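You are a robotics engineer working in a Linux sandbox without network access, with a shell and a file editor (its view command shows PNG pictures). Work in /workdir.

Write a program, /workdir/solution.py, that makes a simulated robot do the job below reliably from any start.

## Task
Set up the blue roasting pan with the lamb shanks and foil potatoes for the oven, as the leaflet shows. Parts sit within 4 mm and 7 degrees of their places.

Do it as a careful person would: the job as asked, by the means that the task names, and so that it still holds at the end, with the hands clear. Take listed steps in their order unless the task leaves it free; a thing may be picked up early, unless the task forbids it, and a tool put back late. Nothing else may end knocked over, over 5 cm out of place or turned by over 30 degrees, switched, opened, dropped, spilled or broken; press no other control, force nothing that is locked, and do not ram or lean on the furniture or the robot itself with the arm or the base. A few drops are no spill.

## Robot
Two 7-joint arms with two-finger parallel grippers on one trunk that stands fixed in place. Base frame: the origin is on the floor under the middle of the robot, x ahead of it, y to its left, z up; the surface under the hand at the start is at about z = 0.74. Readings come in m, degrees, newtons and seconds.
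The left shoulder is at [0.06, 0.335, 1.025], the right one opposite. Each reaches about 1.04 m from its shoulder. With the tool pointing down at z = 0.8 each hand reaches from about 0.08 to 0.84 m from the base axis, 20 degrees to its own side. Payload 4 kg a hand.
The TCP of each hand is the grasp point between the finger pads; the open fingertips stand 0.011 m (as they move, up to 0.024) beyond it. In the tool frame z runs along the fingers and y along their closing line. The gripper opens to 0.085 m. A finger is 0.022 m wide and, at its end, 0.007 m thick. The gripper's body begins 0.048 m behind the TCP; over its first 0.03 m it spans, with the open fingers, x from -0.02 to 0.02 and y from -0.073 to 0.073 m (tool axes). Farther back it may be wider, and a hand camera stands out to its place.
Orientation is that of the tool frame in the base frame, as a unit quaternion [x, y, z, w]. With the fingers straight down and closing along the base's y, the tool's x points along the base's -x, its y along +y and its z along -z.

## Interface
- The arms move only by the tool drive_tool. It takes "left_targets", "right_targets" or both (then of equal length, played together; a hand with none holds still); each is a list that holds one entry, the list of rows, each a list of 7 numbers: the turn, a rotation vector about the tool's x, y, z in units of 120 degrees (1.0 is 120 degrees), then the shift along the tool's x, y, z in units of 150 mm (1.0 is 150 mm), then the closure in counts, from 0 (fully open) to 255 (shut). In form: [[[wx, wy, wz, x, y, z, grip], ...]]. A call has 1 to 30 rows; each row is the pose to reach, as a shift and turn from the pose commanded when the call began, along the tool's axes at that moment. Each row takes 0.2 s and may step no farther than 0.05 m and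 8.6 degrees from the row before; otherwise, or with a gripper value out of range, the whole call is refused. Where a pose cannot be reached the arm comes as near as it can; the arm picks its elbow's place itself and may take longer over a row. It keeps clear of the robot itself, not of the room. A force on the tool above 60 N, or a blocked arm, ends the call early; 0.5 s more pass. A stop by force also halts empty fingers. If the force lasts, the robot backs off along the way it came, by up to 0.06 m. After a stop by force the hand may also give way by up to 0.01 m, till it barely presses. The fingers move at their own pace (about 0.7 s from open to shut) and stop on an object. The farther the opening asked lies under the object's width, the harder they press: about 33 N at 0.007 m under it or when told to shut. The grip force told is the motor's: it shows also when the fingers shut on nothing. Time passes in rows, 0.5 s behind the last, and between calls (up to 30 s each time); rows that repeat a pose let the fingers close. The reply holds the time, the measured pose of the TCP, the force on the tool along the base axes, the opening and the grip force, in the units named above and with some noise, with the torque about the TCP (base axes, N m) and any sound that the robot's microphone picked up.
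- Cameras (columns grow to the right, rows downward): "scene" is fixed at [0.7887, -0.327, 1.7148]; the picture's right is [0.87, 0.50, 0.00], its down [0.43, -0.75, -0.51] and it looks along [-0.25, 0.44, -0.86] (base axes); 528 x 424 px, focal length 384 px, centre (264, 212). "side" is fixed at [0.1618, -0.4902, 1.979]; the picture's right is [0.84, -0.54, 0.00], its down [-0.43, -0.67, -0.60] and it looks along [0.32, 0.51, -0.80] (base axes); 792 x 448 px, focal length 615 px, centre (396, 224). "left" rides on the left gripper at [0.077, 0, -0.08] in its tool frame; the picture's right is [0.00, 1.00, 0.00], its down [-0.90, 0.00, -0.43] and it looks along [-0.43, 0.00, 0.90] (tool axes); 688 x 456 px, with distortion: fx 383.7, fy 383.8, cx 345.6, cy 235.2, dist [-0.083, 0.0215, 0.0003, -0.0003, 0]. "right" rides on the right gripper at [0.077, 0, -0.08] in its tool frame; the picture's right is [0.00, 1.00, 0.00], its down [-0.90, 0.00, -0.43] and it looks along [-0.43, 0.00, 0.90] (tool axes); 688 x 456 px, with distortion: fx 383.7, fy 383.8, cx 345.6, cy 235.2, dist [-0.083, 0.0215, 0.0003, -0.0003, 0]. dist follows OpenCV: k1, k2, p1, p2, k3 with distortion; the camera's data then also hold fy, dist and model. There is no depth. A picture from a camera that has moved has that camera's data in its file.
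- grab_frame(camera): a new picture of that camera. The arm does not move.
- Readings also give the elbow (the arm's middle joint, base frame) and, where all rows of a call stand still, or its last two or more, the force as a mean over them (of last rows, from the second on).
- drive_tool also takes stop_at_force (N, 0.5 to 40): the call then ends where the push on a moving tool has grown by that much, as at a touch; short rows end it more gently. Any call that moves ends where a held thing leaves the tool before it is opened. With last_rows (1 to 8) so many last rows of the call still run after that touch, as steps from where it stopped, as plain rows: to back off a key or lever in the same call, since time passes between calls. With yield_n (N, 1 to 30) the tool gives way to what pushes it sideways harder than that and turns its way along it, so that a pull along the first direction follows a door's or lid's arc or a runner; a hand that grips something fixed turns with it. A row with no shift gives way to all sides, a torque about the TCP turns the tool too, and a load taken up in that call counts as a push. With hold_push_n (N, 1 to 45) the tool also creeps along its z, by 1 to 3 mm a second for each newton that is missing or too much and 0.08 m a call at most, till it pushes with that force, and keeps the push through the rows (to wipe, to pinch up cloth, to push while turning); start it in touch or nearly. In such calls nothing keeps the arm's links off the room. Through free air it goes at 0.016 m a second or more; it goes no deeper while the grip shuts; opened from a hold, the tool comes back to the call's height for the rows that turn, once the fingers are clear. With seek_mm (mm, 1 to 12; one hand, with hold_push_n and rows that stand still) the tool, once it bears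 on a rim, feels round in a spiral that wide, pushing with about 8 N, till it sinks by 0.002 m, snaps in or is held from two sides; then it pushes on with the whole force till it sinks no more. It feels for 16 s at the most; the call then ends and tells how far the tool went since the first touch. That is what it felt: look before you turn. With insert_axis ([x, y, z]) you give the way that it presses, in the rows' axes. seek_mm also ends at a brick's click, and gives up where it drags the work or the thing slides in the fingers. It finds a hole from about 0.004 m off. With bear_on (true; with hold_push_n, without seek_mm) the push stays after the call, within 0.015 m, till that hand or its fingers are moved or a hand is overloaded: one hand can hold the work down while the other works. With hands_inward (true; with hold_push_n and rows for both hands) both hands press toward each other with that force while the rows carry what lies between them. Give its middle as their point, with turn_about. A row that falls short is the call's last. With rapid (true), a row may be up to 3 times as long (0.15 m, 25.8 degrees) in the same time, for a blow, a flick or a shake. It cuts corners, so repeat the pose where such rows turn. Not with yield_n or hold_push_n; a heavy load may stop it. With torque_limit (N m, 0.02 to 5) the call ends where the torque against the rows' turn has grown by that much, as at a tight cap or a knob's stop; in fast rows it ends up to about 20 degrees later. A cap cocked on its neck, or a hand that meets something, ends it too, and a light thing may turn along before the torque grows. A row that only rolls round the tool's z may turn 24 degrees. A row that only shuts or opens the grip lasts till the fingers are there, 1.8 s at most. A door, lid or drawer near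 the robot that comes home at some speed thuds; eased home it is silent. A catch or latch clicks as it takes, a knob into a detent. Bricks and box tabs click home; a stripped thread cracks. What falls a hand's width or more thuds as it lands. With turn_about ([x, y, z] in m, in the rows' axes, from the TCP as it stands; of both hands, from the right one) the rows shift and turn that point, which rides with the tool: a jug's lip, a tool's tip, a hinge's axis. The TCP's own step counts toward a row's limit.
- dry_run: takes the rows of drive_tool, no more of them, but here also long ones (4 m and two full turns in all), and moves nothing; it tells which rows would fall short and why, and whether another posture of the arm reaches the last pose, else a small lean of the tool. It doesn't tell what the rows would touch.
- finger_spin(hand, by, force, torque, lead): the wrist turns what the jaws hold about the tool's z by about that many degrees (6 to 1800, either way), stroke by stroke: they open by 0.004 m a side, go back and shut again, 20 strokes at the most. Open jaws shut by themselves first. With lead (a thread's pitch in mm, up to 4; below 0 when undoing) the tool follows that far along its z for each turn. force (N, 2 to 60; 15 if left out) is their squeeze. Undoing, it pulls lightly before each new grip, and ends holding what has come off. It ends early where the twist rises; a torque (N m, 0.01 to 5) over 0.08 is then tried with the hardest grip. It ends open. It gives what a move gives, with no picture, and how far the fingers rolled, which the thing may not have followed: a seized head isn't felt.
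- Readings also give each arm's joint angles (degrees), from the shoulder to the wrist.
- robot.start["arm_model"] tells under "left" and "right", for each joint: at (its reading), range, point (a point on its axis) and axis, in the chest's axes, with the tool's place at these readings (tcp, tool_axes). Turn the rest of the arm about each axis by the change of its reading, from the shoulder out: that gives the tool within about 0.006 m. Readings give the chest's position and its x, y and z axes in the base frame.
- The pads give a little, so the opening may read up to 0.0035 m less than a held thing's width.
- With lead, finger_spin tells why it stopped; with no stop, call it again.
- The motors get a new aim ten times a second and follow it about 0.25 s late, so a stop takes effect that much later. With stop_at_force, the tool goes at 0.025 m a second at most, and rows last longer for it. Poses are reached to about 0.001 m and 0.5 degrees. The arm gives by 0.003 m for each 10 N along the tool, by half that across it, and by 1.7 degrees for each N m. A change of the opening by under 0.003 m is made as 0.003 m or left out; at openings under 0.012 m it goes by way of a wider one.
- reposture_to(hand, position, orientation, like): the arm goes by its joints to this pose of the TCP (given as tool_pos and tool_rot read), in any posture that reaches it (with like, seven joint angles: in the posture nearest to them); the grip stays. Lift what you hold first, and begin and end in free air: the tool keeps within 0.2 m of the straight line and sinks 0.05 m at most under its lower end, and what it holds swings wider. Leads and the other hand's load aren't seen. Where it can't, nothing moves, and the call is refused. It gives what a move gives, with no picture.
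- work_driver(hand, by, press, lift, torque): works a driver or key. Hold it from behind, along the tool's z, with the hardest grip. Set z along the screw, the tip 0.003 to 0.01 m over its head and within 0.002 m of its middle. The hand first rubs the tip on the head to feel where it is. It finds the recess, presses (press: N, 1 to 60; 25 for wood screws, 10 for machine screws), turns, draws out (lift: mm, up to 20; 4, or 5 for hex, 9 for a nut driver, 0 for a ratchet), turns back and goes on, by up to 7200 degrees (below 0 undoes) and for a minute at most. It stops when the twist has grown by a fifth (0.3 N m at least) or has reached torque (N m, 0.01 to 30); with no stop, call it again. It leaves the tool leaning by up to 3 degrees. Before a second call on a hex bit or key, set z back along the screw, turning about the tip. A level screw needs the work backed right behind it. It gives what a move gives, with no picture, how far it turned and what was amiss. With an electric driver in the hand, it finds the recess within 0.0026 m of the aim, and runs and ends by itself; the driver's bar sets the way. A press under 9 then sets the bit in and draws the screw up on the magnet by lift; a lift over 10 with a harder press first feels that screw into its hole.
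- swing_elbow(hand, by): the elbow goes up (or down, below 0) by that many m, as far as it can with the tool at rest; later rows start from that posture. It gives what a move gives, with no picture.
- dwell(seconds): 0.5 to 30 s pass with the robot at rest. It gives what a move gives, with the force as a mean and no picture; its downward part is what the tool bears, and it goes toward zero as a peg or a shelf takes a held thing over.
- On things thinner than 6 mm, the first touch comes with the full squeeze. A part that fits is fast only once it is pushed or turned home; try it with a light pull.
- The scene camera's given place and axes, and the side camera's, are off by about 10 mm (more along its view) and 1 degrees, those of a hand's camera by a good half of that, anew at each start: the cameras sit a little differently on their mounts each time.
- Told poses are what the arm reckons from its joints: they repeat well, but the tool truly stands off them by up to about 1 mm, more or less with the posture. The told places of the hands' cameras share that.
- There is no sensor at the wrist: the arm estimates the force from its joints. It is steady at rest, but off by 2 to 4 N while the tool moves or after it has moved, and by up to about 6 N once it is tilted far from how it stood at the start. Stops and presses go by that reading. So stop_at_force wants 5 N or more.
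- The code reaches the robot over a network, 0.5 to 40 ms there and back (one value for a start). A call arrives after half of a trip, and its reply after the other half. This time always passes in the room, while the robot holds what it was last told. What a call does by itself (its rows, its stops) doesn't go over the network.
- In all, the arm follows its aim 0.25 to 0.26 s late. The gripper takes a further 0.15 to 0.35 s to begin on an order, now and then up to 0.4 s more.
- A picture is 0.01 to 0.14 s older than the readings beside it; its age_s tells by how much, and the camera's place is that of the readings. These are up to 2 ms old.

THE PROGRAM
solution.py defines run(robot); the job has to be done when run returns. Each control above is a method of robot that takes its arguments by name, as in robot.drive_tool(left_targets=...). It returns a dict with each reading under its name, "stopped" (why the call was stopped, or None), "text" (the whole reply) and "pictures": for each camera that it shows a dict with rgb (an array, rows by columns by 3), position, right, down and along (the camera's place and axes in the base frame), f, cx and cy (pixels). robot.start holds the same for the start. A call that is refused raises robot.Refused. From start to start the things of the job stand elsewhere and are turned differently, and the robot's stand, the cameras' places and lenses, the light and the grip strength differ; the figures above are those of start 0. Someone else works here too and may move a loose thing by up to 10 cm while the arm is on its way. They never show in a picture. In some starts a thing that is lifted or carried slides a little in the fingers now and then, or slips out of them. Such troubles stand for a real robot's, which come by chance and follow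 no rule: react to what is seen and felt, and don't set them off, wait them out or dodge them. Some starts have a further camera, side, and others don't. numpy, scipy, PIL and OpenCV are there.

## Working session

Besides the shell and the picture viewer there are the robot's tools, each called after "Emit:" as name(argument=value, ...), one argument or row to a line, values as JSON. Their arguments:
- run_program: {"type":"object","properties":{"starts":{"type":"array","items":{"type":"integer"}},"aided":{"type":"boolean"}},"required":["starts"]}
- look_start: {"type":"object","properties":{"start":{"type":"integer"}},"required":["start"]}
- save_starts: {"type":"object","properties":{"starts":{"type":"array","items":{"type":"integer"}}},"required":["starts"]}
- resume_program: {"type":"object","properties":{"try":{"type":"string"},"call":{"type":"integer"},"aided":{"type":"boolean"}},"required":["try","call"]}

Start 0 reads:
time_s: 0.0
left_tool_pos: [0.557, 0.5059, 0.9979]
left_tool_rot: [0.0, 1.0, 0.0, 0.0]
left_force: [0.0, 0.0, 0.0]
left_wrist_torque: [0.0, 0.0, 0.0]
left_opening: 0.0851
left_finger_force: 0.0
left_joint angles: [2.7, 35.2, 40.8, 73.1, -22.5, 79.6, -143.2]
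left_elbow: [0.3059, 0.325, 1.366]
right_tool_pos: [0.3758, 0.0103, 1.0488]
right_tool_rot: [0.0, 1.0, 0.0, 0.0]
right_force: [0.0, 0.0, 0.0]
right_wrist_torque: [0.0, 0.0, 0.0]
right_opening: 0.0851
right_finger_force: 0.1
right_joint angles: [47.6, 21.6, 0.9, 78.9, -0.4, 79.5, 133.4]
right_elbow: [0.1691, -0.219, 1.416]
chest position: [-0.0001, -0.0, 1.0249]
chest axes: [[1.0, 0.0, 0.0], [0.0, 1.0, 0.0], [0.0, 0.0, 1.0]]
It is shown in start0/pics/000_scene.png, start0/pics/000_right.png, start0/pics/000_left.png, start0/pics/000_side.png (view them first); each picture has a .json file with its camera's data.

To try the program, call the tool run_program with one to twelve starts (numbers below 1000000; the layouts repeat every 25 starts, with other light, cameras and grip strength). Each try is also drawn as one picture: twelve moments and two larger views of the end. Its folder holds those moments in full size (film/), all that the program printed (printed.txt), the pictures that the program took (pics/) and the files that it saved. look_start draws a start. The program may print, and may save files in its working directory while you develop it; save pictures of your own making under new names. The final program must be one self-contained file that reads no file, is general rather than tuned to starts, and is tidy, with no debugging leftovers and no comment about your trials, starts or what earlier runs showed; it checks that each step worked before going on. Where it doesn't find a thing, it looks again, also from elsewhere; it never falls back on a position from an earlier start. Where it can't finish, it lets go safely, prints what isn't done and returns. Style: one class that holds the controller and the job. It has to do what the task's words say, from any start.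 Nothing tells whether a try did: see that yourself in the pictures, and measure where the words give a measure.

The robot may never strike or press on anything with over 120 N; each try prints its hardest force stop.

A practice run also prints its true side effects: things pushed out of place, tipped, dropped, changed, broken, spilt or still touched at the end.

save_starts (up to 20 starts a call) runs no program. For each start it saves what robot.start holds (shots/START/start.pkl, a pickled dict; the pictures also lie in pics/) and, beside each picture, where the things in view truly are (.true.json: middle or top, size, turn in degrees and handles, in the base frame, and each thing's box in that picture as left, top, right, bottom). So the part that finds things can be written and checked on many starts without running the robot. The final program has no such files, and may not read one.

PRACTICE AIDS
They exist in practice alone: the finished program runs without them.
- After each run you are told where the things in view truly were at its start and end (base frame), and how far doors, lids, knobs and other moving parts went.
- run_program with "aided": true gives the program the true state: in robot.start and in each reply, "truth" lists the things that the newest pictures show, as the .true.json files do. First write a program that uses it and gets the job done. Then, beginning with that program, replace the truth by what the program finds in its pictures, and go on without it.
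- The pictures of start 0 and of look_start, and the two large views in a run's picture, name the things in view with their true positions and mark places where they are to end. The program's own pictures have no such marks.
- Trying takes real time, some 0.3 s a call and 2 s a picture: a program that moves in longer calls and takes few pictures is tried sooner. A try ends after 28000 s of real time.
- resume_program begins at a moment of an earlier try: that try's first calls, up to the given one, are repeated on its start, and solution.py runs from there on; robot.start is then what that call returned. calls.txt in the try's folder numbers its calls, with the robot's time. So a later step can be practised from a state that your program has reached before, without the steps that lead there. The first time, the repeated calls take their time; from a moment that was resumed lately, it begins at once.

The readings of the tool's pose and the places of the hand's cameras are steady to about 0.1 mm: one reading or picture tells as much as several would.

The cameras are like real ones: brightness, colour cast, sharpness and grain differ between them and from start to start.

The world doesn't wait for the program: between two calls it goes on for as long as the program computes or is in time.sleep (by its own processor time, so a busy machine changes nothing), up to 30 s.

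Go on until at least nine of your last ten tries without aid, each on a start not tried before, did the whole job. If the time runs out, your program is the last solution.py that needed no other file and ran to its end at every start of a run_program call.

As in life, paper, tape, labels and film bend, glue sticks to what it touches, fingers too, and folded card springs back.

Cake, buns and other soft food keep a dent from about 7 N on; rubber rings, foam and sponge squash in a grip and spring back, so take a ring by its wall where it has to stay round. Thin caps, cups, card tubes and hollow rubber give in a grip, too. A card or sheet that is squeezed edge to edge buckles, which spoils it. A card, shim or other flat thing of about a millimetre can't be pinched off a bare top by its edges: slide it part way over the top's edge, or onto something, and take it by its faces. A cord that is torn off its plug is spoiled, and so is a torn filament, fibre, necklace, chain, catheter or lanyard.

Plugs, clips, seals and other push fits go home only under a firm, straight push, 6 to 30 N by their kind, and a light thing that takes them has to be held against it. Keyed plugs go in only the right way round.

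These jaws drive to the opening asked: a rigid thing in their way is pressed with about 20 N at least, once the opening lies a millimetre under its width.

```bash
cd /workdir; ls -laR . | head -60; cat start0/pics/*.json; nproc; python3 -V
```

```text
.:
total 16
drwxr-xr-x  4 agent agent 4096 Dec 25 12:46 .
drwxr-xr-x 22 root  root  4096 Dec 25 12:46 ..
drwxr-xr-x  2 agent agent 4096 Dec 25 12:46 pics
drwxr-xr-x  3 agent agent 4096 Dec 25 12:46 start0

./pics:
total 8
drwxr-xr-x 2 agent agent 4096 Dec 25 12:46 .
drwxr-xr-x 4 agent agent 4096 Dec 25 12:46 ..

./start0:
total 12
drwxr-xr-x 3 agent agent 4096 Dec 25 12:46 .
drwxr-xr-x 4 agent agent 4096 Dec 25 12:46 ..
drwxr-xr-x 2 agent agent 4096 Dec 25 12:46 pics

./start0/pics:
total 1624
drwxr-xr-x 2 agent agent   4096 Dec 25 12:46 .
drwxr-xr-x 3 agent agent   4096 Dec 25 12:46 ..
-rw-r--r-- 1 agent agent    274 Jan  1  1970 000_left.json
-rw-r--r-- 1 agent agent 342941 Jan  1  1970 000_left.png
-rw-r--r-- 1 agent agent    269 Jan  1  1970 000_right.json
-rw-r--r-- 1 agent agent 352336 Jan  1  1970 000_right.png
-rw-r--r-- 1 agent agent    196 Jan  1  1970 000_scene.json
-rw-r--r-- 1 agent agent 325562 Jan  1  1970 000_scene.png
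-rw-r--r-- 1 agent agent    198 Jan  1  1970 000_side.json
-rw-r--r-- 1 agent agent 607651 Jan  1  1970 000_side.png
{"position": [0.4791, 0.5056, 1.0777], "right": [-0.0003, 1.0, 0.0017], "down": [0.9025, -0.0005, 0.4308], "along": [0.4308, 0.0016, -0.9025], "f": 383.7, "cx": 345.6, "cy": 235.2, "fy": 383.8, "dist": [-0.083, 0.0215, 0.0003, -0.0003, 0], "model": "radial", "age_s": 0.048}{"position": [0.299, 0.0096, 1.128], "right": [-0.0006, 1.0, 0.0006], "down": [0.903, 0.0003, 0.4297], "along": [0.4297, 0.0008, -0.903], "f": 383.7, "cx": 345.6, "cy": 235.2, "fy": 383.8, "dist": [-0.083, 0.0215, 0.0003, -0.0003, 0], "model": "radial", "age_s": 0.026}{"position": [0.7887, -0.327, 1.7148], "right": [0.8678, 0.4969, 0.0], "down": [0.4271, -0.7458, -0.5112], "along": [-0.254, 0.4437, -0.8594], "f": 383.7, "cx": 264.0, "cy": 212.0, "age_s": 0.078}{"position": [0.1618, -0.4902, 1.979], "right": [0.8439, -0.5365, 0.0], "down": [-0.4289, -0.6745, -0.6009], "along": [0.3224, 0.5071, -0.7993], "f": 615.4, "cx": 396.0, "cy": 224.0, "age_s": 0.084}2
Python 3.13.15
```

View /workdir/start0/pics/000_scene.png

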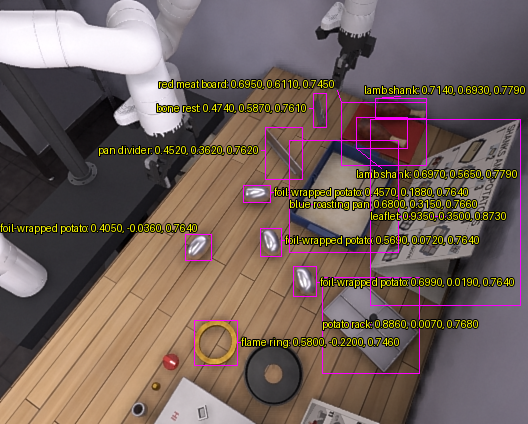

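View /workdir/start0/pics/000_right.png

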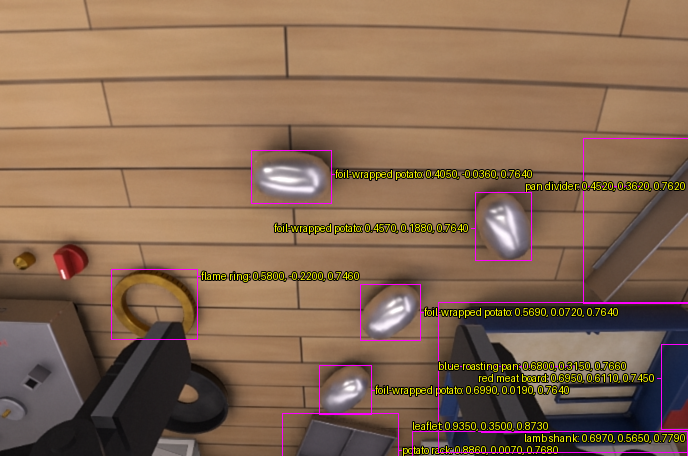

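View /workdir/start0/pics/000_left.png

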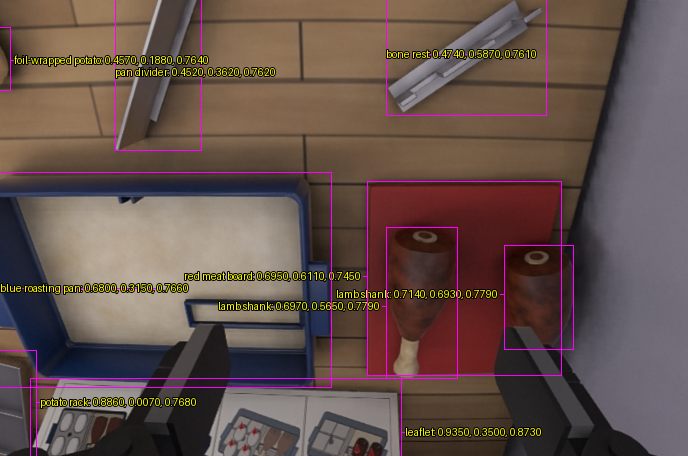

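View /workdir/start0/pics/000_side.png

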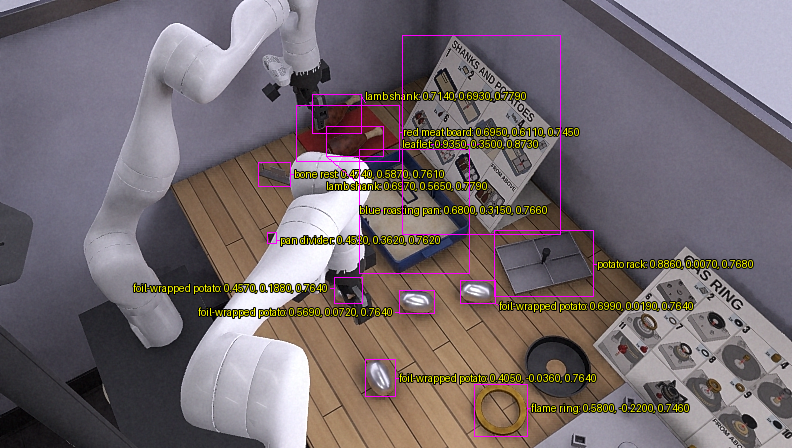

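Emit:
save_starts(
  starts=[0,1,2,3,4,5,6,7,8,9,10,11,12,13,14,15,16,17,18,19],
)

```text
shots/0: start.pkl, pics/000_scene.true.json, pics/000_right.true.json, pics/000_left.true.json, pics/000_side.true.json
shots/1: start.pkl, pics/000_scene.true.json, pics/000_right.true.json, pics/000_left.true.json, pics/000_side.true.json
shots/2: start.pkl, pics/000_scene.true.json, pics/000_right.true.json, pics/000_left.true.json, pics/000_side.true.json
shots/3: start.pkl, pics/000_scene.true.json, pics/000_right.true.json, pics/000_left.true.json, pics/000_side.true.json
shots/4: start.pkl, pics/000_scene.true.json, pics/000_right.true.json, pics/000_left.true.json, pics/000_side.true.json
shots/5: start.pkl, pics/000_scene.true.json, pics/000_right.true.json, pics/000_left.true.json, pics/000_side.true.json
shots/6: start.pkl, pics/000_scene.true.json, pics/000_right.true.json, pics/000_left.true.json, pics/000_side.true.json
shots/7: start.pkl, pics/000_scene.true.json, pics/000_right.true.json, pics/000_left.true.json, pics/000_side.true.json
shots/8: start.pkl, pics/000_scene.true.json, pics/000_right.true.json, pics/000_left.true.json, pics/000_side.true.json
shots/9: start.pkl, pics/000_scene.true.json, pics/000_right.true.json, pics/000_left.true.json, pics/000_side.true.json
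shots/10: start.pkl, pics/000_scene.true.json, pics/000_right.true.json, pics/000_left.true.json, pics/000_side.true.json
shots/11: start.pkl, pics/000_scene.true.json, pics/000_right.true.json, pics/000_left.true.json, pics/000_side.true.json
shots/12: start.pkl, pics/000_scene.true.json, pics/000_right.true.json, pics/000_left.true.json, pics/000_side.true.json
shots/13: start.pkl, pics/000_scene.true.json, pics/000_right.true.json, pics/000_left.true.json, pics/000_side.true.json
shots/14: start.pkl, pics/000_scene.true.json, pics/000_right.true.json, pics/000_left.true.json, pics/000_side.true.json
shots/15: start.pkl, pics/000_scene.true.json, pics/000_right.true.json, pics/000_left.true.json, pics/000_side.true.json
shots/16: start.pkl, pics/000_scene.true.json, pics/000_right.true.json, pics/000_left.true.json, pics/000_side.true.json
shots/17: start.pkl, pics/000_scene.true.json, pics/000_right.true.json, pics/000_left.true.json, pics/000_side.true.json
shots/18: start.pkl, pics/000_scene.true.json, pics/000_right.true.json, pics/000_left.true.json, pics/000_side.true.json
shots/19: start.pkl, pics/000_scene.true.json, pics/000_right.true.json, pics/000_left.true.json, pics/000_side.true.json
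```

```bash
cd /workdir; ls -R shots | head -40; cat shots/0/pics/*scene*.true.json; python3 -c "
import pickle
d=pickle.load(open('shots/0/start.pkl','rb'))
for k,v in d.items():
    if k!='pictures': print(k,v)
print({k:list(v.keys()) for k,v in d['pictures'].items()})
"
```

```text
shots:
0
1
10
11
12
13
14
15
16
17
18
19
2
3
4
5
6
7
8
9

shots/0:
pics
start.pkl

shots/0/pics:
000_left.json
000_left.png
000_left.true.json
000_right.json
000_right.png
000_right.true.json
000_scene.json
000_scene.png
000_scene.true.json
000_side.json
000_side.png
000_side.true.json

{"time_s": 0.0, "things": [{"name": "pan divider", "centre": [0.452, 0.362, 0.762], "size": [0.016, 0.202, 0.044], "yaw": -118.0, "tilt": 0, "foot_top_z": [0.74, 0.784], "box": [265, 127, 302, 179]}, {"name": "bone rest", "centre": [0.474, 0.587, 0.761], "size": [0.116, 0.024, 0.042], "yaw": -55.0, "tilt": 0, "foot_top_z": [0.74, 0.782], "box": [313, 93, 326, 127]}, {"name": "potato rack", "centre": [0.886, 0.007, 0.768], "size": [0.134, 0.194, 0.056], "yaw": 72.0, "tilt": 0, "foot_top_z": [0.74, 0.796], "box": [322, 277, 419, 373]}, {"name": "lamb shank", "centre": [0.714, 0.693, 0.779], "size": [0.159, 0.058, 0.058], "yaw": 15.0, "tilt": 0, "foot_top_z": [0.75, 0.808], "box": [375, 98, 426, 118]}, {"name": "lamb shank", "centre": [0.697, 0.565, 0.779], "size": [0.159, 0.058, 0.058], "yaw": -2.0, "tilt": 0, "foot_top_z": [0.75, 0.808], "box": [356, 117, 407, 148]}, {"name": "foil-wrapped potato", "centre": [0.457, 0.188, 0.764], "size": [0.08, 0.052, 0.048], "yaw": -149.0, "tilt": 0, "foot_top_z": [0.74, 0.787], "box": [243, 185, 270, 202]}, {"name": "foil-wrapped potato", "centre": [0.405, -0.036, 0.764], "size": [0.08, 0.052, 0.048], "yaw": 85.0, "tilt": 0, "foot_top_z": [0.74, 0.787], "box": [185, 234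, 211, 260]}, {"name": "foil-wrapped potato", "centre": [0.699, 0.019, 0.764], "size": [0.08, 0.052, 0.048], "yaw": -40.0, "tilt": 0, "foot_top_z": [0.74, 0.787], "box": [293, 266, 316, 296]}, {"name": "foil-wrapped potato", "centre": [0.569, 0.072, 0.764], "size": [0.08, 0.052, 0.048], "yaw": 139.0, "tilt": 0, "foot_top_z": [0.74, 0.787], "box": [260, 228, 281, 256]}, {"name": "red meat board", "centre": [0.695, 0.611, 0.745], "size": [0.178, 0.23, 0.01], "yaw": -89.0, "tilt": 0, "foot_top_z": [0.74, 0.75], "box": [341, 102, 426, 165]}, {"name": "blue roasting pan", "centre": [0.68, 0.315, 0.766], "size": [0.34, 0.214, 0.052], "yaw": -90.0, "tilt": 0, "foot_top_z": [0.74, 0.792], "box": [289, 140, 398, 252]}, {"name": "flame ring", "centre": [0.58, -0.22, 0.746], "size": [0.104, 0.104, 0.012], "yaw": -90.0, "tilt": 0, "foot_top_z": [0.74, 0.752], "box": [194, 320, 237, 365]}, {"name": "leaflet", "centre": [0.935, 0.35, 0.873], "size": [0.42, 0.193, 0.265], "yaw": -92.0, "tilt": 0, "foot_top_z": [0.74, 1.005], "box": [370, 119, 520, 305]}]}stopped None
text time_s: 0.0
left_tool_pos: [0.557, 0.5059, 0.9979]
left_tool_rot: [0.0, 1.0, 0.0, 0.0]
left_force: [0.0, 0.0, 0.0]
left_wrist_torque: [0.0, 0.0, 0.0]
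left_opening: 0.0851
left_finger_force: 0.0
left_joint angles: [2.7, 35.2, 40.8, 73.1, -22.5, 79.6, -143.2]
left_elbow: [0.3059, 0.325, 1.366]
right_tool_pos: [0.3758, 0.0103, 1.0488]
right_tool_rot: [0.0, 1.0, 0.0, 0.0]
right_force: [0.0, 0.0, 0.0]
right_wrist_torque: [0.0, 0.0, 0.0]
right_opening: 0.0851
right_finger_force: 0.1
right_joint angles: [47.6, 21.6, 0.9, 78.9, -0.4, 79.5, 133.4]
right_elbow: [0.1691, -0.219, 1.416]
chest position: [-0.0001, -0.0, 1.0249]
chest axes: [[1.0, 0.0, 0.0], [0.0, 1.0, 0.0], [0.0, 0.0, 1.0]]
time_s 0.0
left_tool_pos [0.557, 0.5059, 0.9979]
left_tool_rot [0.0, 1.0, 0.0, 0.0]
left_force [0.0, 0.0, 0.0]
left_wrist_torque [0.0, 0.0, 0.0]
left_opening 0.0851
left_finger_force 0.0
left_joint angles [2.7, 35.2, 40.8, 73.1, -22.5, 79.6, -143.2]
left_elbow [0.3059, 0.325, 1.366]
right_tool_pos [0.3758, 0.0103, 1.0488]
right_tool_rot [0.0, 1.0, 0.0, 0.0]
right_force [0.0, 0.0, 0.0]
right_wrist_torque [0.0, 0.0, 0.0]
right_opening 0.0851
right_finger_force 0.1
right_joint angles [47.6, 21.6, 0.9, 78.9, -0.4, 79.5, 133.4]
right_elbow [0.1691, -0.219, 1.416]
chest position [-0.0001, -0.0, 1.0249]
chest axes [[1.0, 0.0, 0.0], [0.0, 1.0, 0.0], [0.0, 0.0, 1.0]]
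arm_model {'left': {'at': [2.68, 35.18, 40.83, 73.12, -22.5, 79.59, -143.18], 'range': [[-175.0, 175.0], [-126.0, 126.0], [-175.0, 175.0], [2.0, 145.0], [-175.0, 175.0], [-117.0, 117.0], [-175.0, 175.0]], 'point': [[0.06, 0.33, -0.1284], [0.0603, 0.3354, 0.0], [0.1816, 0.3361, 0.172], [0.3059, 0.3254, 0.3415], [0.4732, 0.4433, 0.3017], [0.5567, 0.5056, 0.2826], [0.5569, 0.5056, 0.1152]], 'axis': [[0.0, 0.0, -1.0], [0.0468, 0.9989, 0.0], [0.5755, -0.027, 0.8174], [-0.4984, 0.7809, 0.3767], [0.7876, 0.5894, -0.1797], [-0.5991, 0.8007, 0.0003], [0.0007, 0.0009, -1.0]], 'slides': [False, False, False, False, False, False, False], 'tcp': [0.557, 0.5057, -0.0269], 'tool_axes': [[-1.0, 0.0003, -0.0007], [0.0003, 1.0, 0.0009], [0.0007, 0.0009, -1.0]]}, 'right': {'at': [47.57, 21.65, 0.92, 78.9, -0.35, 79.46, 133.36], 'range': [[-175.0, 175.0], [-126.0, 126.0], [-175.0, 175.0], [2.0, 145.0], [-175.0, 175.0], [-117.0, 117.0], [-175.0, 175.0]], 'point': [[0.06, -0.33, -0.1284], [0.064, -0.3336, 0.0], [0.121, -0.2806, 0.1955], [0.1688, -0.219, 0.391], [0.3048, -0.0656, 0.3529], [0.3761, 0.0103, 0.3335], [0.376, 0.0104, 0.166]], 'axis': [[0.0, 0.0, 1.0], [-0.7381, 0.6747, 0.0], [-0.2489, -0.2723, -0.9295], [-0.728, 0.6856, -0.0059], [-0.6748, -0.715, 0.183], [-0.7272, 0.6864, 0.0001], [0.0002, 0.0, 1.0]], 'slides': [False, False, False, False, False, False, False], 'tcp': [0.3759, 0.0104, 0.024], 'tool_axes': [[-1.0, -0.0002, 0.0002], [-0.0002, 1.0, 0.0], [-0.0002, 0.0, -1.0]]}}
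{'scene': ['position', 'right', 'down', 'along', 'f', 'cx', 'cy', 'age_s', 'rgb'], 'right': ['position', 'right', 'down', 'along', 'f', 'cx', 'cy', 'fy', 'dist', 'model', 'age_s', 'rgb'], 'left': ['position', 'right', 'down', 'along', 'f', 'cx', 'cy', 'fy', 'dist', 'model', 'age_s', 'rgb'], 'side': ['position', 'right', 'down', 'along', 'f', 'cx', 'cy', 'age_s', 'rgb']}
```

Emit:
save_starts(
  starts=[20,21,22,23,24,25,26,27,28,29,30,31,32,33,34,35,36,37,38,39],
)

```text
shots/20: start.pkl, pics/000_scene.true.json, pics/000_right.true.json, pics/000_left.true.json, pics/000_side.true.json
shots/21: start.pkl, pics/000_scene.true.json, pics/000_right.true.json, pics/000_left.true.json, pics/000_side.true.json
shots/22: start.pkl, pics/000_scene.true.json, pics/000_right.true.json, pics/000_left.true.json, pics/000_side.true.json
shots/23: start.pkl, pics/000_scene.true.json, pics/000_right.true.json, pics/000_left.true.json, pics/000_side.true.json
shots/24: start.pkl, pics/000_scene.true.json, pics/000_right.true.json, pics/000_left.true.json, pics/000_side.true.json
shots/25: start.pkl, pics/000_scene.true.json, pics/000_right.true.json, pics/000_left.true.json, pics/000_side.true.json
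shots/26: start.pkl, pics/000_scene.true.json, pics/000_right.true.json, pics/000_left.true.json, pics/000_side.true.json
shots/27: start.pkl, pics/000_scene.true.json, pics/000_right.true.json, pics/000_left.true.json, pics/000_side.true.json
shots/28: start.pkl, pics/000_scene.true.json, pics/000_right.true.json, pics/000_left.true.json, pics/000_side.true.json
shots/29: start.pkl, pics/000_scene.true.json, pics/000_right.true.json, pics/000_left.true.json, pics/000_side.true.json
shots/30: start.pkl, pics/000_scene.true.json, pics/000_right.true.json, pics/000_left.true.json, pics/000_side.true.json
shots/31: start.pkl, pics/000_scene.true.json, pics/000_right.true.json, pics/000_left.true.json, pics/000_side.true.json
shots/32: start.pkl, pics/000_scene.true.json, pics/000_right.true.json, pics/000_left.true.json, pics/000_side.true.json
shots/33: start.pkl, pics/000_scene.true.json, pics/000_right.true.json, pics/000_left.true.json, pics/000_side.true.json
shots/34: start.pkl, pics/000_scene.true.json, pics/000_right.true.json, pics/000_left.true.json, pics/000_side.true.json
shots/35: start.pkl, pics/000_scene.true.json, pics/000_right.true.json, pics/000_left.true.json, pics/000_side.true.json
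shots/36: start.pkl, pics/000_scene.true.json, pics/000_right.true.json, pics/000_left.true.json, pics/000_side.true.json
shots/37: start.pkl, pics/000_scene.true.json, pics/000_right.true.json, pics/000_left.true.json, pics/000_side.true.json
shots/38: start.pkl, pics/000_scene.true.json, pics/000_right.true.json, pics/000_left.true.json, pics/000_side.true.json
shots/39: start.pkl, pics/000_scene.true.json, pics/000_right.true.json, pics/000_left.true.json, pics/000_side.true.json
```

```bash
cd /workdir; mkdir -p dev view; cat > dev/mont.py <<'E'
import sys, numpy as np
from PIL import Image, ImageDraw
def mont(files, cols, out, scale=1, labels=None, crop=None):
    ims=[f if isinstance(f,Image.Image) else Image.fromarray(f) if isinstance(f,np.ndarray) else Image.open(f).convert('RGB') for f in files]
    if crop: ims=[i.crop(crop) for i in ims]
    ims=[i.resize((int(i.width*scale),int(i.height*scale)),Image.LANCZOS) for i in ims]
    w=max(i.width for i in ims);h=max(i.height for i in ims)
    rows=(len(ims)+cols-1)//cols
    M=Image.new('RGB',(w*cols,h*rows))
    for k,i in enumerate(ims):
        M.paste(i,((k%cols)*w,(k//cols)*h))
        if labels: ImageDraw.Draw(M).text(((k%cols)*w+3,(k//cols)*h+3),str(labels[k]),fill=(255,255,0))
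    M.save(out)
E
python3 -c "
import sys; sys.path.insert(0,'dev')
from mont import *
mont([f'shots/{i}/pics/000_scene.png' for i in range(12)],4,'view/a.png',0.95,range(12))
mont([f'shots/{i}/pics/000_side.png' for i in range(6)],2,'view/b.png',1.2,range(6))
import json,pickle
for i in range(25):
    th={}
    for c in ['scene','side','left','right']:
        try: d=json.load(open(f'shots/{i}/pics/000_{c}.true.json'))
        except: continue
        for t in d['things']: th[(t['name'],tuple(t['centre']))]=t
    s=pickle.load(open(f'shots/{i}/start.pkl','rb'))
    print(i,s['left_tool_pos'],s['right_tool_pos'],list(s['pictures']), s['pictures']['scene']['position'])
    if i<6:
      for k in sorted(th): print('   ',k,th[k]['size'],th[k]['yaw'],th[k]['tilt'])
"
```

```text
0 [0.557, 0.5059, 0.9979] [0.3758, 0.0103, 1.0488] ['scene', 'right', 'left', 'side'] [ 0.7887 -0.327   1.7148]
    ('blue roasting pan', (0.68, 0.315, 0.766)) [0.34, 0.214, 0.052] -90.0 0
    ('bone rest', (0.474, 0.587, 0.761)) [0.116, 0.024, 0.042] -55.0 0
    ('flame ring', (0.58, -0.22, 0.746)) [0.104, 0.104, 0.012] -90.0 0
    ('foil-wrapped potato', (0.405, -0.036, 0.764)) [0.08, 0.052, 0.048] 85.0 0
    ('foil-wrapped potato', (0.457, 0.188, 0.764)) [0.08, 0.052, 0.048] -149.0 0
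    ('foil-wrapped potato', (0.569, 0.072, 0.764)) [0.08, 0.052, 0.048] 139.0 0
    ('foil-wrapped potato', (0.699, 0.019, 0.764)) [0.08, 0.052, 0.048] -40.0 0
    ('lamb shank', (0.697, 0.565, 0.779)) [0.159, 0.058, 0.058] -2.0 0
    ('lamb shank', (0.714, 0.693, 0.779)) [0.159, 0.058, 0.058] 15.0 0
    ('leaflet', (0.935, 0.35, 0.873)) [0.42, 0.193, 0.265] -92.0 0
    ('pan divider', (0.452, 0.362, 0.762)) [0.016, 0.202, 0.044] -118.0 0
    ('potato rack', (0.886, 0.007, 0.768)) [0.134, 0.194, 0.056] 72.0 0
    ('red meat board', (0.695, 0.611, 0.745)) [0.178, 0.23, 0.01] -89.0 0
1 [0.4807, 0.4357, 1.0018] [0.5364, -0.0845, 0.9907] ['scene', 'right', 'left', 'side'] [ 0.8047 -0.5433  2.0121]
    ('blue roasting pan', (0.73, 0.315, 0.766)) [0.34, 0.214, 0.052] -90.0 0
    ('bone rest', (0.543, 0.616, 0.761)) [0.116, 0.024, 0.042] -68.0 0
    ('flame ring', (0.63, -0.22, 0.746)) [0.104, 0.104, 0.012] -90.0 0
    ('foil-wrapped potato', (0.397, 0.031, 0.764)) [0.08, 0.052, 0.048] -79.0 0
    ('foil-wrapped potato', (0.484, 0.335, 0.764)) [0.08, 0.052, 0.048] 138.0 0
    ('foil-wrapped potato', (0.486, 0.22, 0.764)) [0.08, 0.052, 0.048] 79.0 0
    ('foil-wrapped potato', (0.646, 0.051, 0.764)) [0.08, 0.052, 0.048] 18.0 0
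    ('gas jet', (0.565, -0.37, 0.749)) [0.018, 0.018, 0.019] -90.0 0
    ('gas knob', (0.563, -0.31, 0.752)) [0.036, 0.036, 0.025] -90.0 0
    ('lamb shank', (0.437, 0.537, 0.769)) [0.159, 0.058, 0.058] 73.0 0
    ('lamb shank', (0.777, 0.646, 0.779)) [0.159, 0.058, 0.058] -19.0 0
    ('pan divider', (0.575, 0.351, 0.762)) [0.016, 0.202, 0.044] -8.0 0
    ('potato rack', (0.895, -0.029, 0.768)) [0.134, 0.194, 0.056] 2.0 0
    ('red meat board', (0.736, 0.596, 0.745)) [0.178, 0.23, 0.01] -90.0 0
    ('spill dish', (0.786, -0.213, 0.749)) [0.138, 0.138, 0.019] -90.0 0
2 [0.4797, 0.5796, 0.9942] [0.376, -0.0142, 1.0578] ['scene', 'right', 'left', 'side'] [ 0.7352 -0.6213  1.8108]
    ('blue roasting pan', (0.68, 0.415, 0.766)) [0.34, 0.214, 0.052] -90.0 0
    ('bone rest', (0.427, 0.745, 0.761)) [0.116, 0.024, 0.042] -178.0 0
    ('flame ring', (0.58, -0.12, 0.746)) [0.104, 0.104, 0.012] -90.0 0
    ('foil-wrapped potato', (0.463, 0.163, 0.764)) [0.08, 0.052, 0.048] 166.0 0
    ('foil-wrapped potato', (0.464, 0.312, 0.764)) [0.08, 0.052, 0.048] -108.0 0
    ('foil-wrapped potato', (0.471, -0.009, 0.764)) [0.08, 0.052, 0.048] 106.0 0
    ('foil-wrapped potato', (0.655, 0.15, 0.764)) [0.08, 0.052, 0.048] -3.0 0
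    ('gas jet', (0.515, -0.27, 0.749)) [0.018, 0.018, 0.019] -90.0 0
    ('gas knob', (0.513, -0.21, 0.752)) [0.036, 0.036, 0.025] -90.0 0
    ('lamb shank', (0.421, 0.575, 0.769)) [0.159, 0.058, 0.058] 141.0 0
    ('lamb shank', (0.694, 0.743, 0.779)) [0.159, 0.058, 0.058] 4.0 0
    ('pan divider', (0.422, 0.433, 0.762)) [0.016, 0.202, 0.044] 107.0 0
    ('potato rack', (0.812, 0.096, 0.768)) [0.134, 0.194, 0.056] 159.0 0
    ('red meat board', (0.693, 0.697, 0.745)) [0.178, 0.23, 0.01] -90.0 0
3 [0.4485, 0.4382, 1.0849] [0.3753, -0.0268, 1.0429] ['scene', 'right', 'left', 'side'] [ 0.1718 -0.8419  1.6214]
    ('blue roasting pan', (0.68, 0.315, 0.766)) [0.34, 0.214, 0.052] -90.0 0
    ('bone rest', (0.415, 0.439, 0.761)) [0.116, 0.024, 0.042] 13.0 0
    ('flame ring', (0.58, -0.22, 0.746)) [0.104, 0.104, 0.012] -90.0 0
    ('foil-wrapped potato', (0.438, 0.303, 0.764)) [0.08, 0.052, 0.048] -119.0 0
    ('foil-wrapped potato', (0.489, -0.025, 0.764)) [0.08, 0.052, 0.048] 119.0 0
    ('foil-wrapped potato', (0.493, 0.097, 0.764)) [0.08, 0.052, 0.048] -67.0 0
    ('foil-wrapped potato', (0.665, 0.061, 0.764)) [0.08, 0.052, 0.048] -109.0 0
    ('gas knob', (0.513, -0.31, 0.752)) [0.036, 0.036, 0.025] -90.0 0
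    ('lamb shank', (0.352, 0.598, 0.769)) [0.159, 0.058, 0.058] 24.0 0
    ('lamb shank', (0.694, 0.643, 0.779)) [0.159, 0.058, 0.058] 4.0 0
    ('pan divider', (0.518, 0.274, 0.762)) [0.016, 0.202, 0.044] 8.0 0
    ('potato rack', (0.846, 0.004, 0.768)) [0.134, 0.194, 0.056] -97.0 0
    ('red meat board', (0.693, 0.597, 0.745)) [0.178, 0.23, 0.01] -90.0 0
4 [0.415, 0.4001, 1.0925] [0.3757, -0.01, 1.0577] ['scene', 'right', 'left', 'side'] [ 0.6273 -0.4239  1.5761]
    ('blue roasting pan', (0.68, 0.365, 0.766)) [0.34, 0.214, 0.052] -90.0 0
    ('bone rest', (0.542, 0.655, 0.761)) [0.116, 0.024, 0.042] -97.0 0
    ('flame ring', (0.58, -0.17, 0.746)) [0.104, 0.104, 0.012] -90.0 0
    ('foil-wrapped potato', (0.412, 0.434, 0.764)) [0.08, 0.052, 0.048] 140.0 0
    ('foil-wrapped potato', (0.424, 0.259, 0.764)) [0.08, 0.052, 0.048] 151.0 0
    ('foil-wrapped potato', (0.521, 0.127, 0.764)) [0.08, 0.052, 0.048] -12.0 0
    ('foil-wrapped potato', (0.591, -0.031, 0.764)) [0.08, 0.052, 0.048] -102.0 0
    ('gas knob', (0.513, -0.26, 0.752)) [0.036, 0.036, 0.025] -90.0 0
    ('lamb shank', (0.694, 0.693, 0.779)) [0.159, 0.058, 0.058] 4.0 0
    ('lamb shank', (0.734, 0.611, 0.779)) [0.159, 0.058, 0.058] 2.0 0
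    ('pan divider', (0.511, 0.348, 0.762)) [0.016, 0.202, 0.044] 179.0 0
    ('potato rack', (0.884, 0.051, 0.768)) [0.134, 0.194, 0.056] -127.0 0
5 [0.415, 0.5232, 1.0951] [0.3752, 0.0296, 1.0869] ['scene', 'right', 'left', 'side'] [ 0.5211 -0.7663  1.6657]
    ('bone rest', (0.426, 0.516, 0.761)) [0.116, 0.024, 0.042] -97.0 0
    ('flame ring', (0.58, -0.17, 0.746)) [0.104, 0.104, 0.012] -90.0 0
    ('foil-wrapped potato', (0.411, 0.086, 0.764)) [0.08, 0.052, 0.048] -124.0 0
    ('foil-wrapped potato', (0.433, 0.221, 0.764)) [0.08, 0.052, 0.048] -29.0 0
    ('foil-wrapped potato', (0.503, -0.051, 0.764)) [0.08, 0.052, 0.048] -72.0 0
    ('foil-wrapped potato', (0.647, 0.117, 0.764)) [0.08, 0.052, 0.048] 153.0 0
    ('lamb shank', (0.557, 0.7, 0.779)) [0.159, 0.058, 0.058] 177.0 0
    ('lamb shank', (0.665, 0.605, 0.779)) [0.159, 0.058, 0.058] -2.0 0
    ('pan divider', (0.418, 0.308, 0.762)) [0.016, 0.202, 0.044] -79.0 0
    ('potato rack', (0.853, 0.072, 0.768)) [0.134, 0.194, 0.056] -94.0 0
    ('red meat board', (0.664, 0.651, 0.745)) [0.178, 0.23, 0.01] -89.0 0
6 [0.458, 0.4138, 1.0684] [0.376, 0.0011, 1.0725] ['scene', 'right', 'left', 'side'] [ 0.8695 -0.2673  1.6575]
7 [0.5366, 0.5275, 0.9905] [0.375, 0.0326, 1.0208] ['scene', 'right', 'left', 'side'] [ 0.8802 -0.2941  1.4612]
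8 [0.4748, 0.5912, 1.017] [0.5204, -0.4493, 1.0152] ['scene', 'right', 'left', 'side'] [-0.009  -0.4197  1.6107]
9 [0.4705, 0.5872, 1.0164] [0.4532, 0.0782, 1.0531] ['scene', 'right', 'left', 'side'] [ 0.7972 -0.3396  1.4681]
10 [0.4161, 0.469, 1.0741] [0.3763, -0.0055, 1.0858] ['scene', 'right', 'left', 'side'] [ 0.6516 -0.363   1.6176]
11 [0.4669, 0.4898, 1.0809] [0.4548, -0.0668, 1.0096] ['scene', 'right', 'left', 'side'] [ 0.0825 -0.415   1.9718]
12 [0.4828, 0.5811, 1.0179] [0.5143, -0.4691, 1.0949] ['scene', 'right', 'left', 'side'] [ 0.0644 -0.5485  2.0926]
13 [0.4198, 0.3456, 1.0779] [0.4552, -0.062, 1.0243] ['scene', 'right', 'left', 'side'] [ 0.8583 -0.4135  1.5377]
14 [0.4259, 0.6576, 1.0261] [0.376, 0.0023, 1.0665] ['scene', 'right', 'left', 'side'] [ 0.8212 -0.4365  1.4388]
15 [0.4277, 0.3354, 1.0736] [0.3745, -0.0332, 1.0535] ['scene', 'right', 'left', 'side'] [ 0.8217 -0.1809  1.714 ]
16 [0.4866, 0.4606, 1.0635] [0.3764, -0.0053, 0.9899] ['scene', 'right', 'left', 'side'] [-0.0187 -0.6871  2.2432]
17 [0.4574, 0.4373, 1.0915] [0.3747, -0.0344, 1.0175] ['scene', 'right', 'left', 'side'] [ 0.2887 -0.5122  1.4346]
18 [0.4558, 0.4833, 1.0226] [0.3761, 0.0139, 0.9983] ['scene', 'right', 'left', 'side'] [ 0.7448 -0.8137  1.6492]
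19 [0.3774, 0.571, 1.022] [0.376, 0.012, 1.036] ['scene', 'right', 'left', 'side'] [ 0.7575 -0.745   1.6348]
20 [0.4749, 0.4417, 1.0432] [0.3757, -0.0225, 1.0776] ['scene', 'right', 'left', 'side'] [ 0.3462 -0.4666  1.5739]
21 [0.5332, 0.5391, 1.0213] [0.3763, -0.0076, 1.0107] ['scene', 'right', 'left', 'side'] [ 0.7332 -0.2675  1.7499]
22 [0.4096, 0.5329, 1.0947] [0.5162, -0.4645, 0.9941] ['scene', 'right', 'left', 'side'] [ 0.3925 -0.5769  1.7252]
23 [0.4945, 0.4406, 1.0404] [0.3754, -0.0232, 1.0335] ['scene', 'right', 'left', 'side'] [ 0.3902 -0.2888  1.6754]
24 [0.4165, 0.408, 1.0823] [0.5048, -0.4969, 1.0407] ['scene', 'right', 'left', 'side'] [ 0.2085 -0.7381  1.4774]
```

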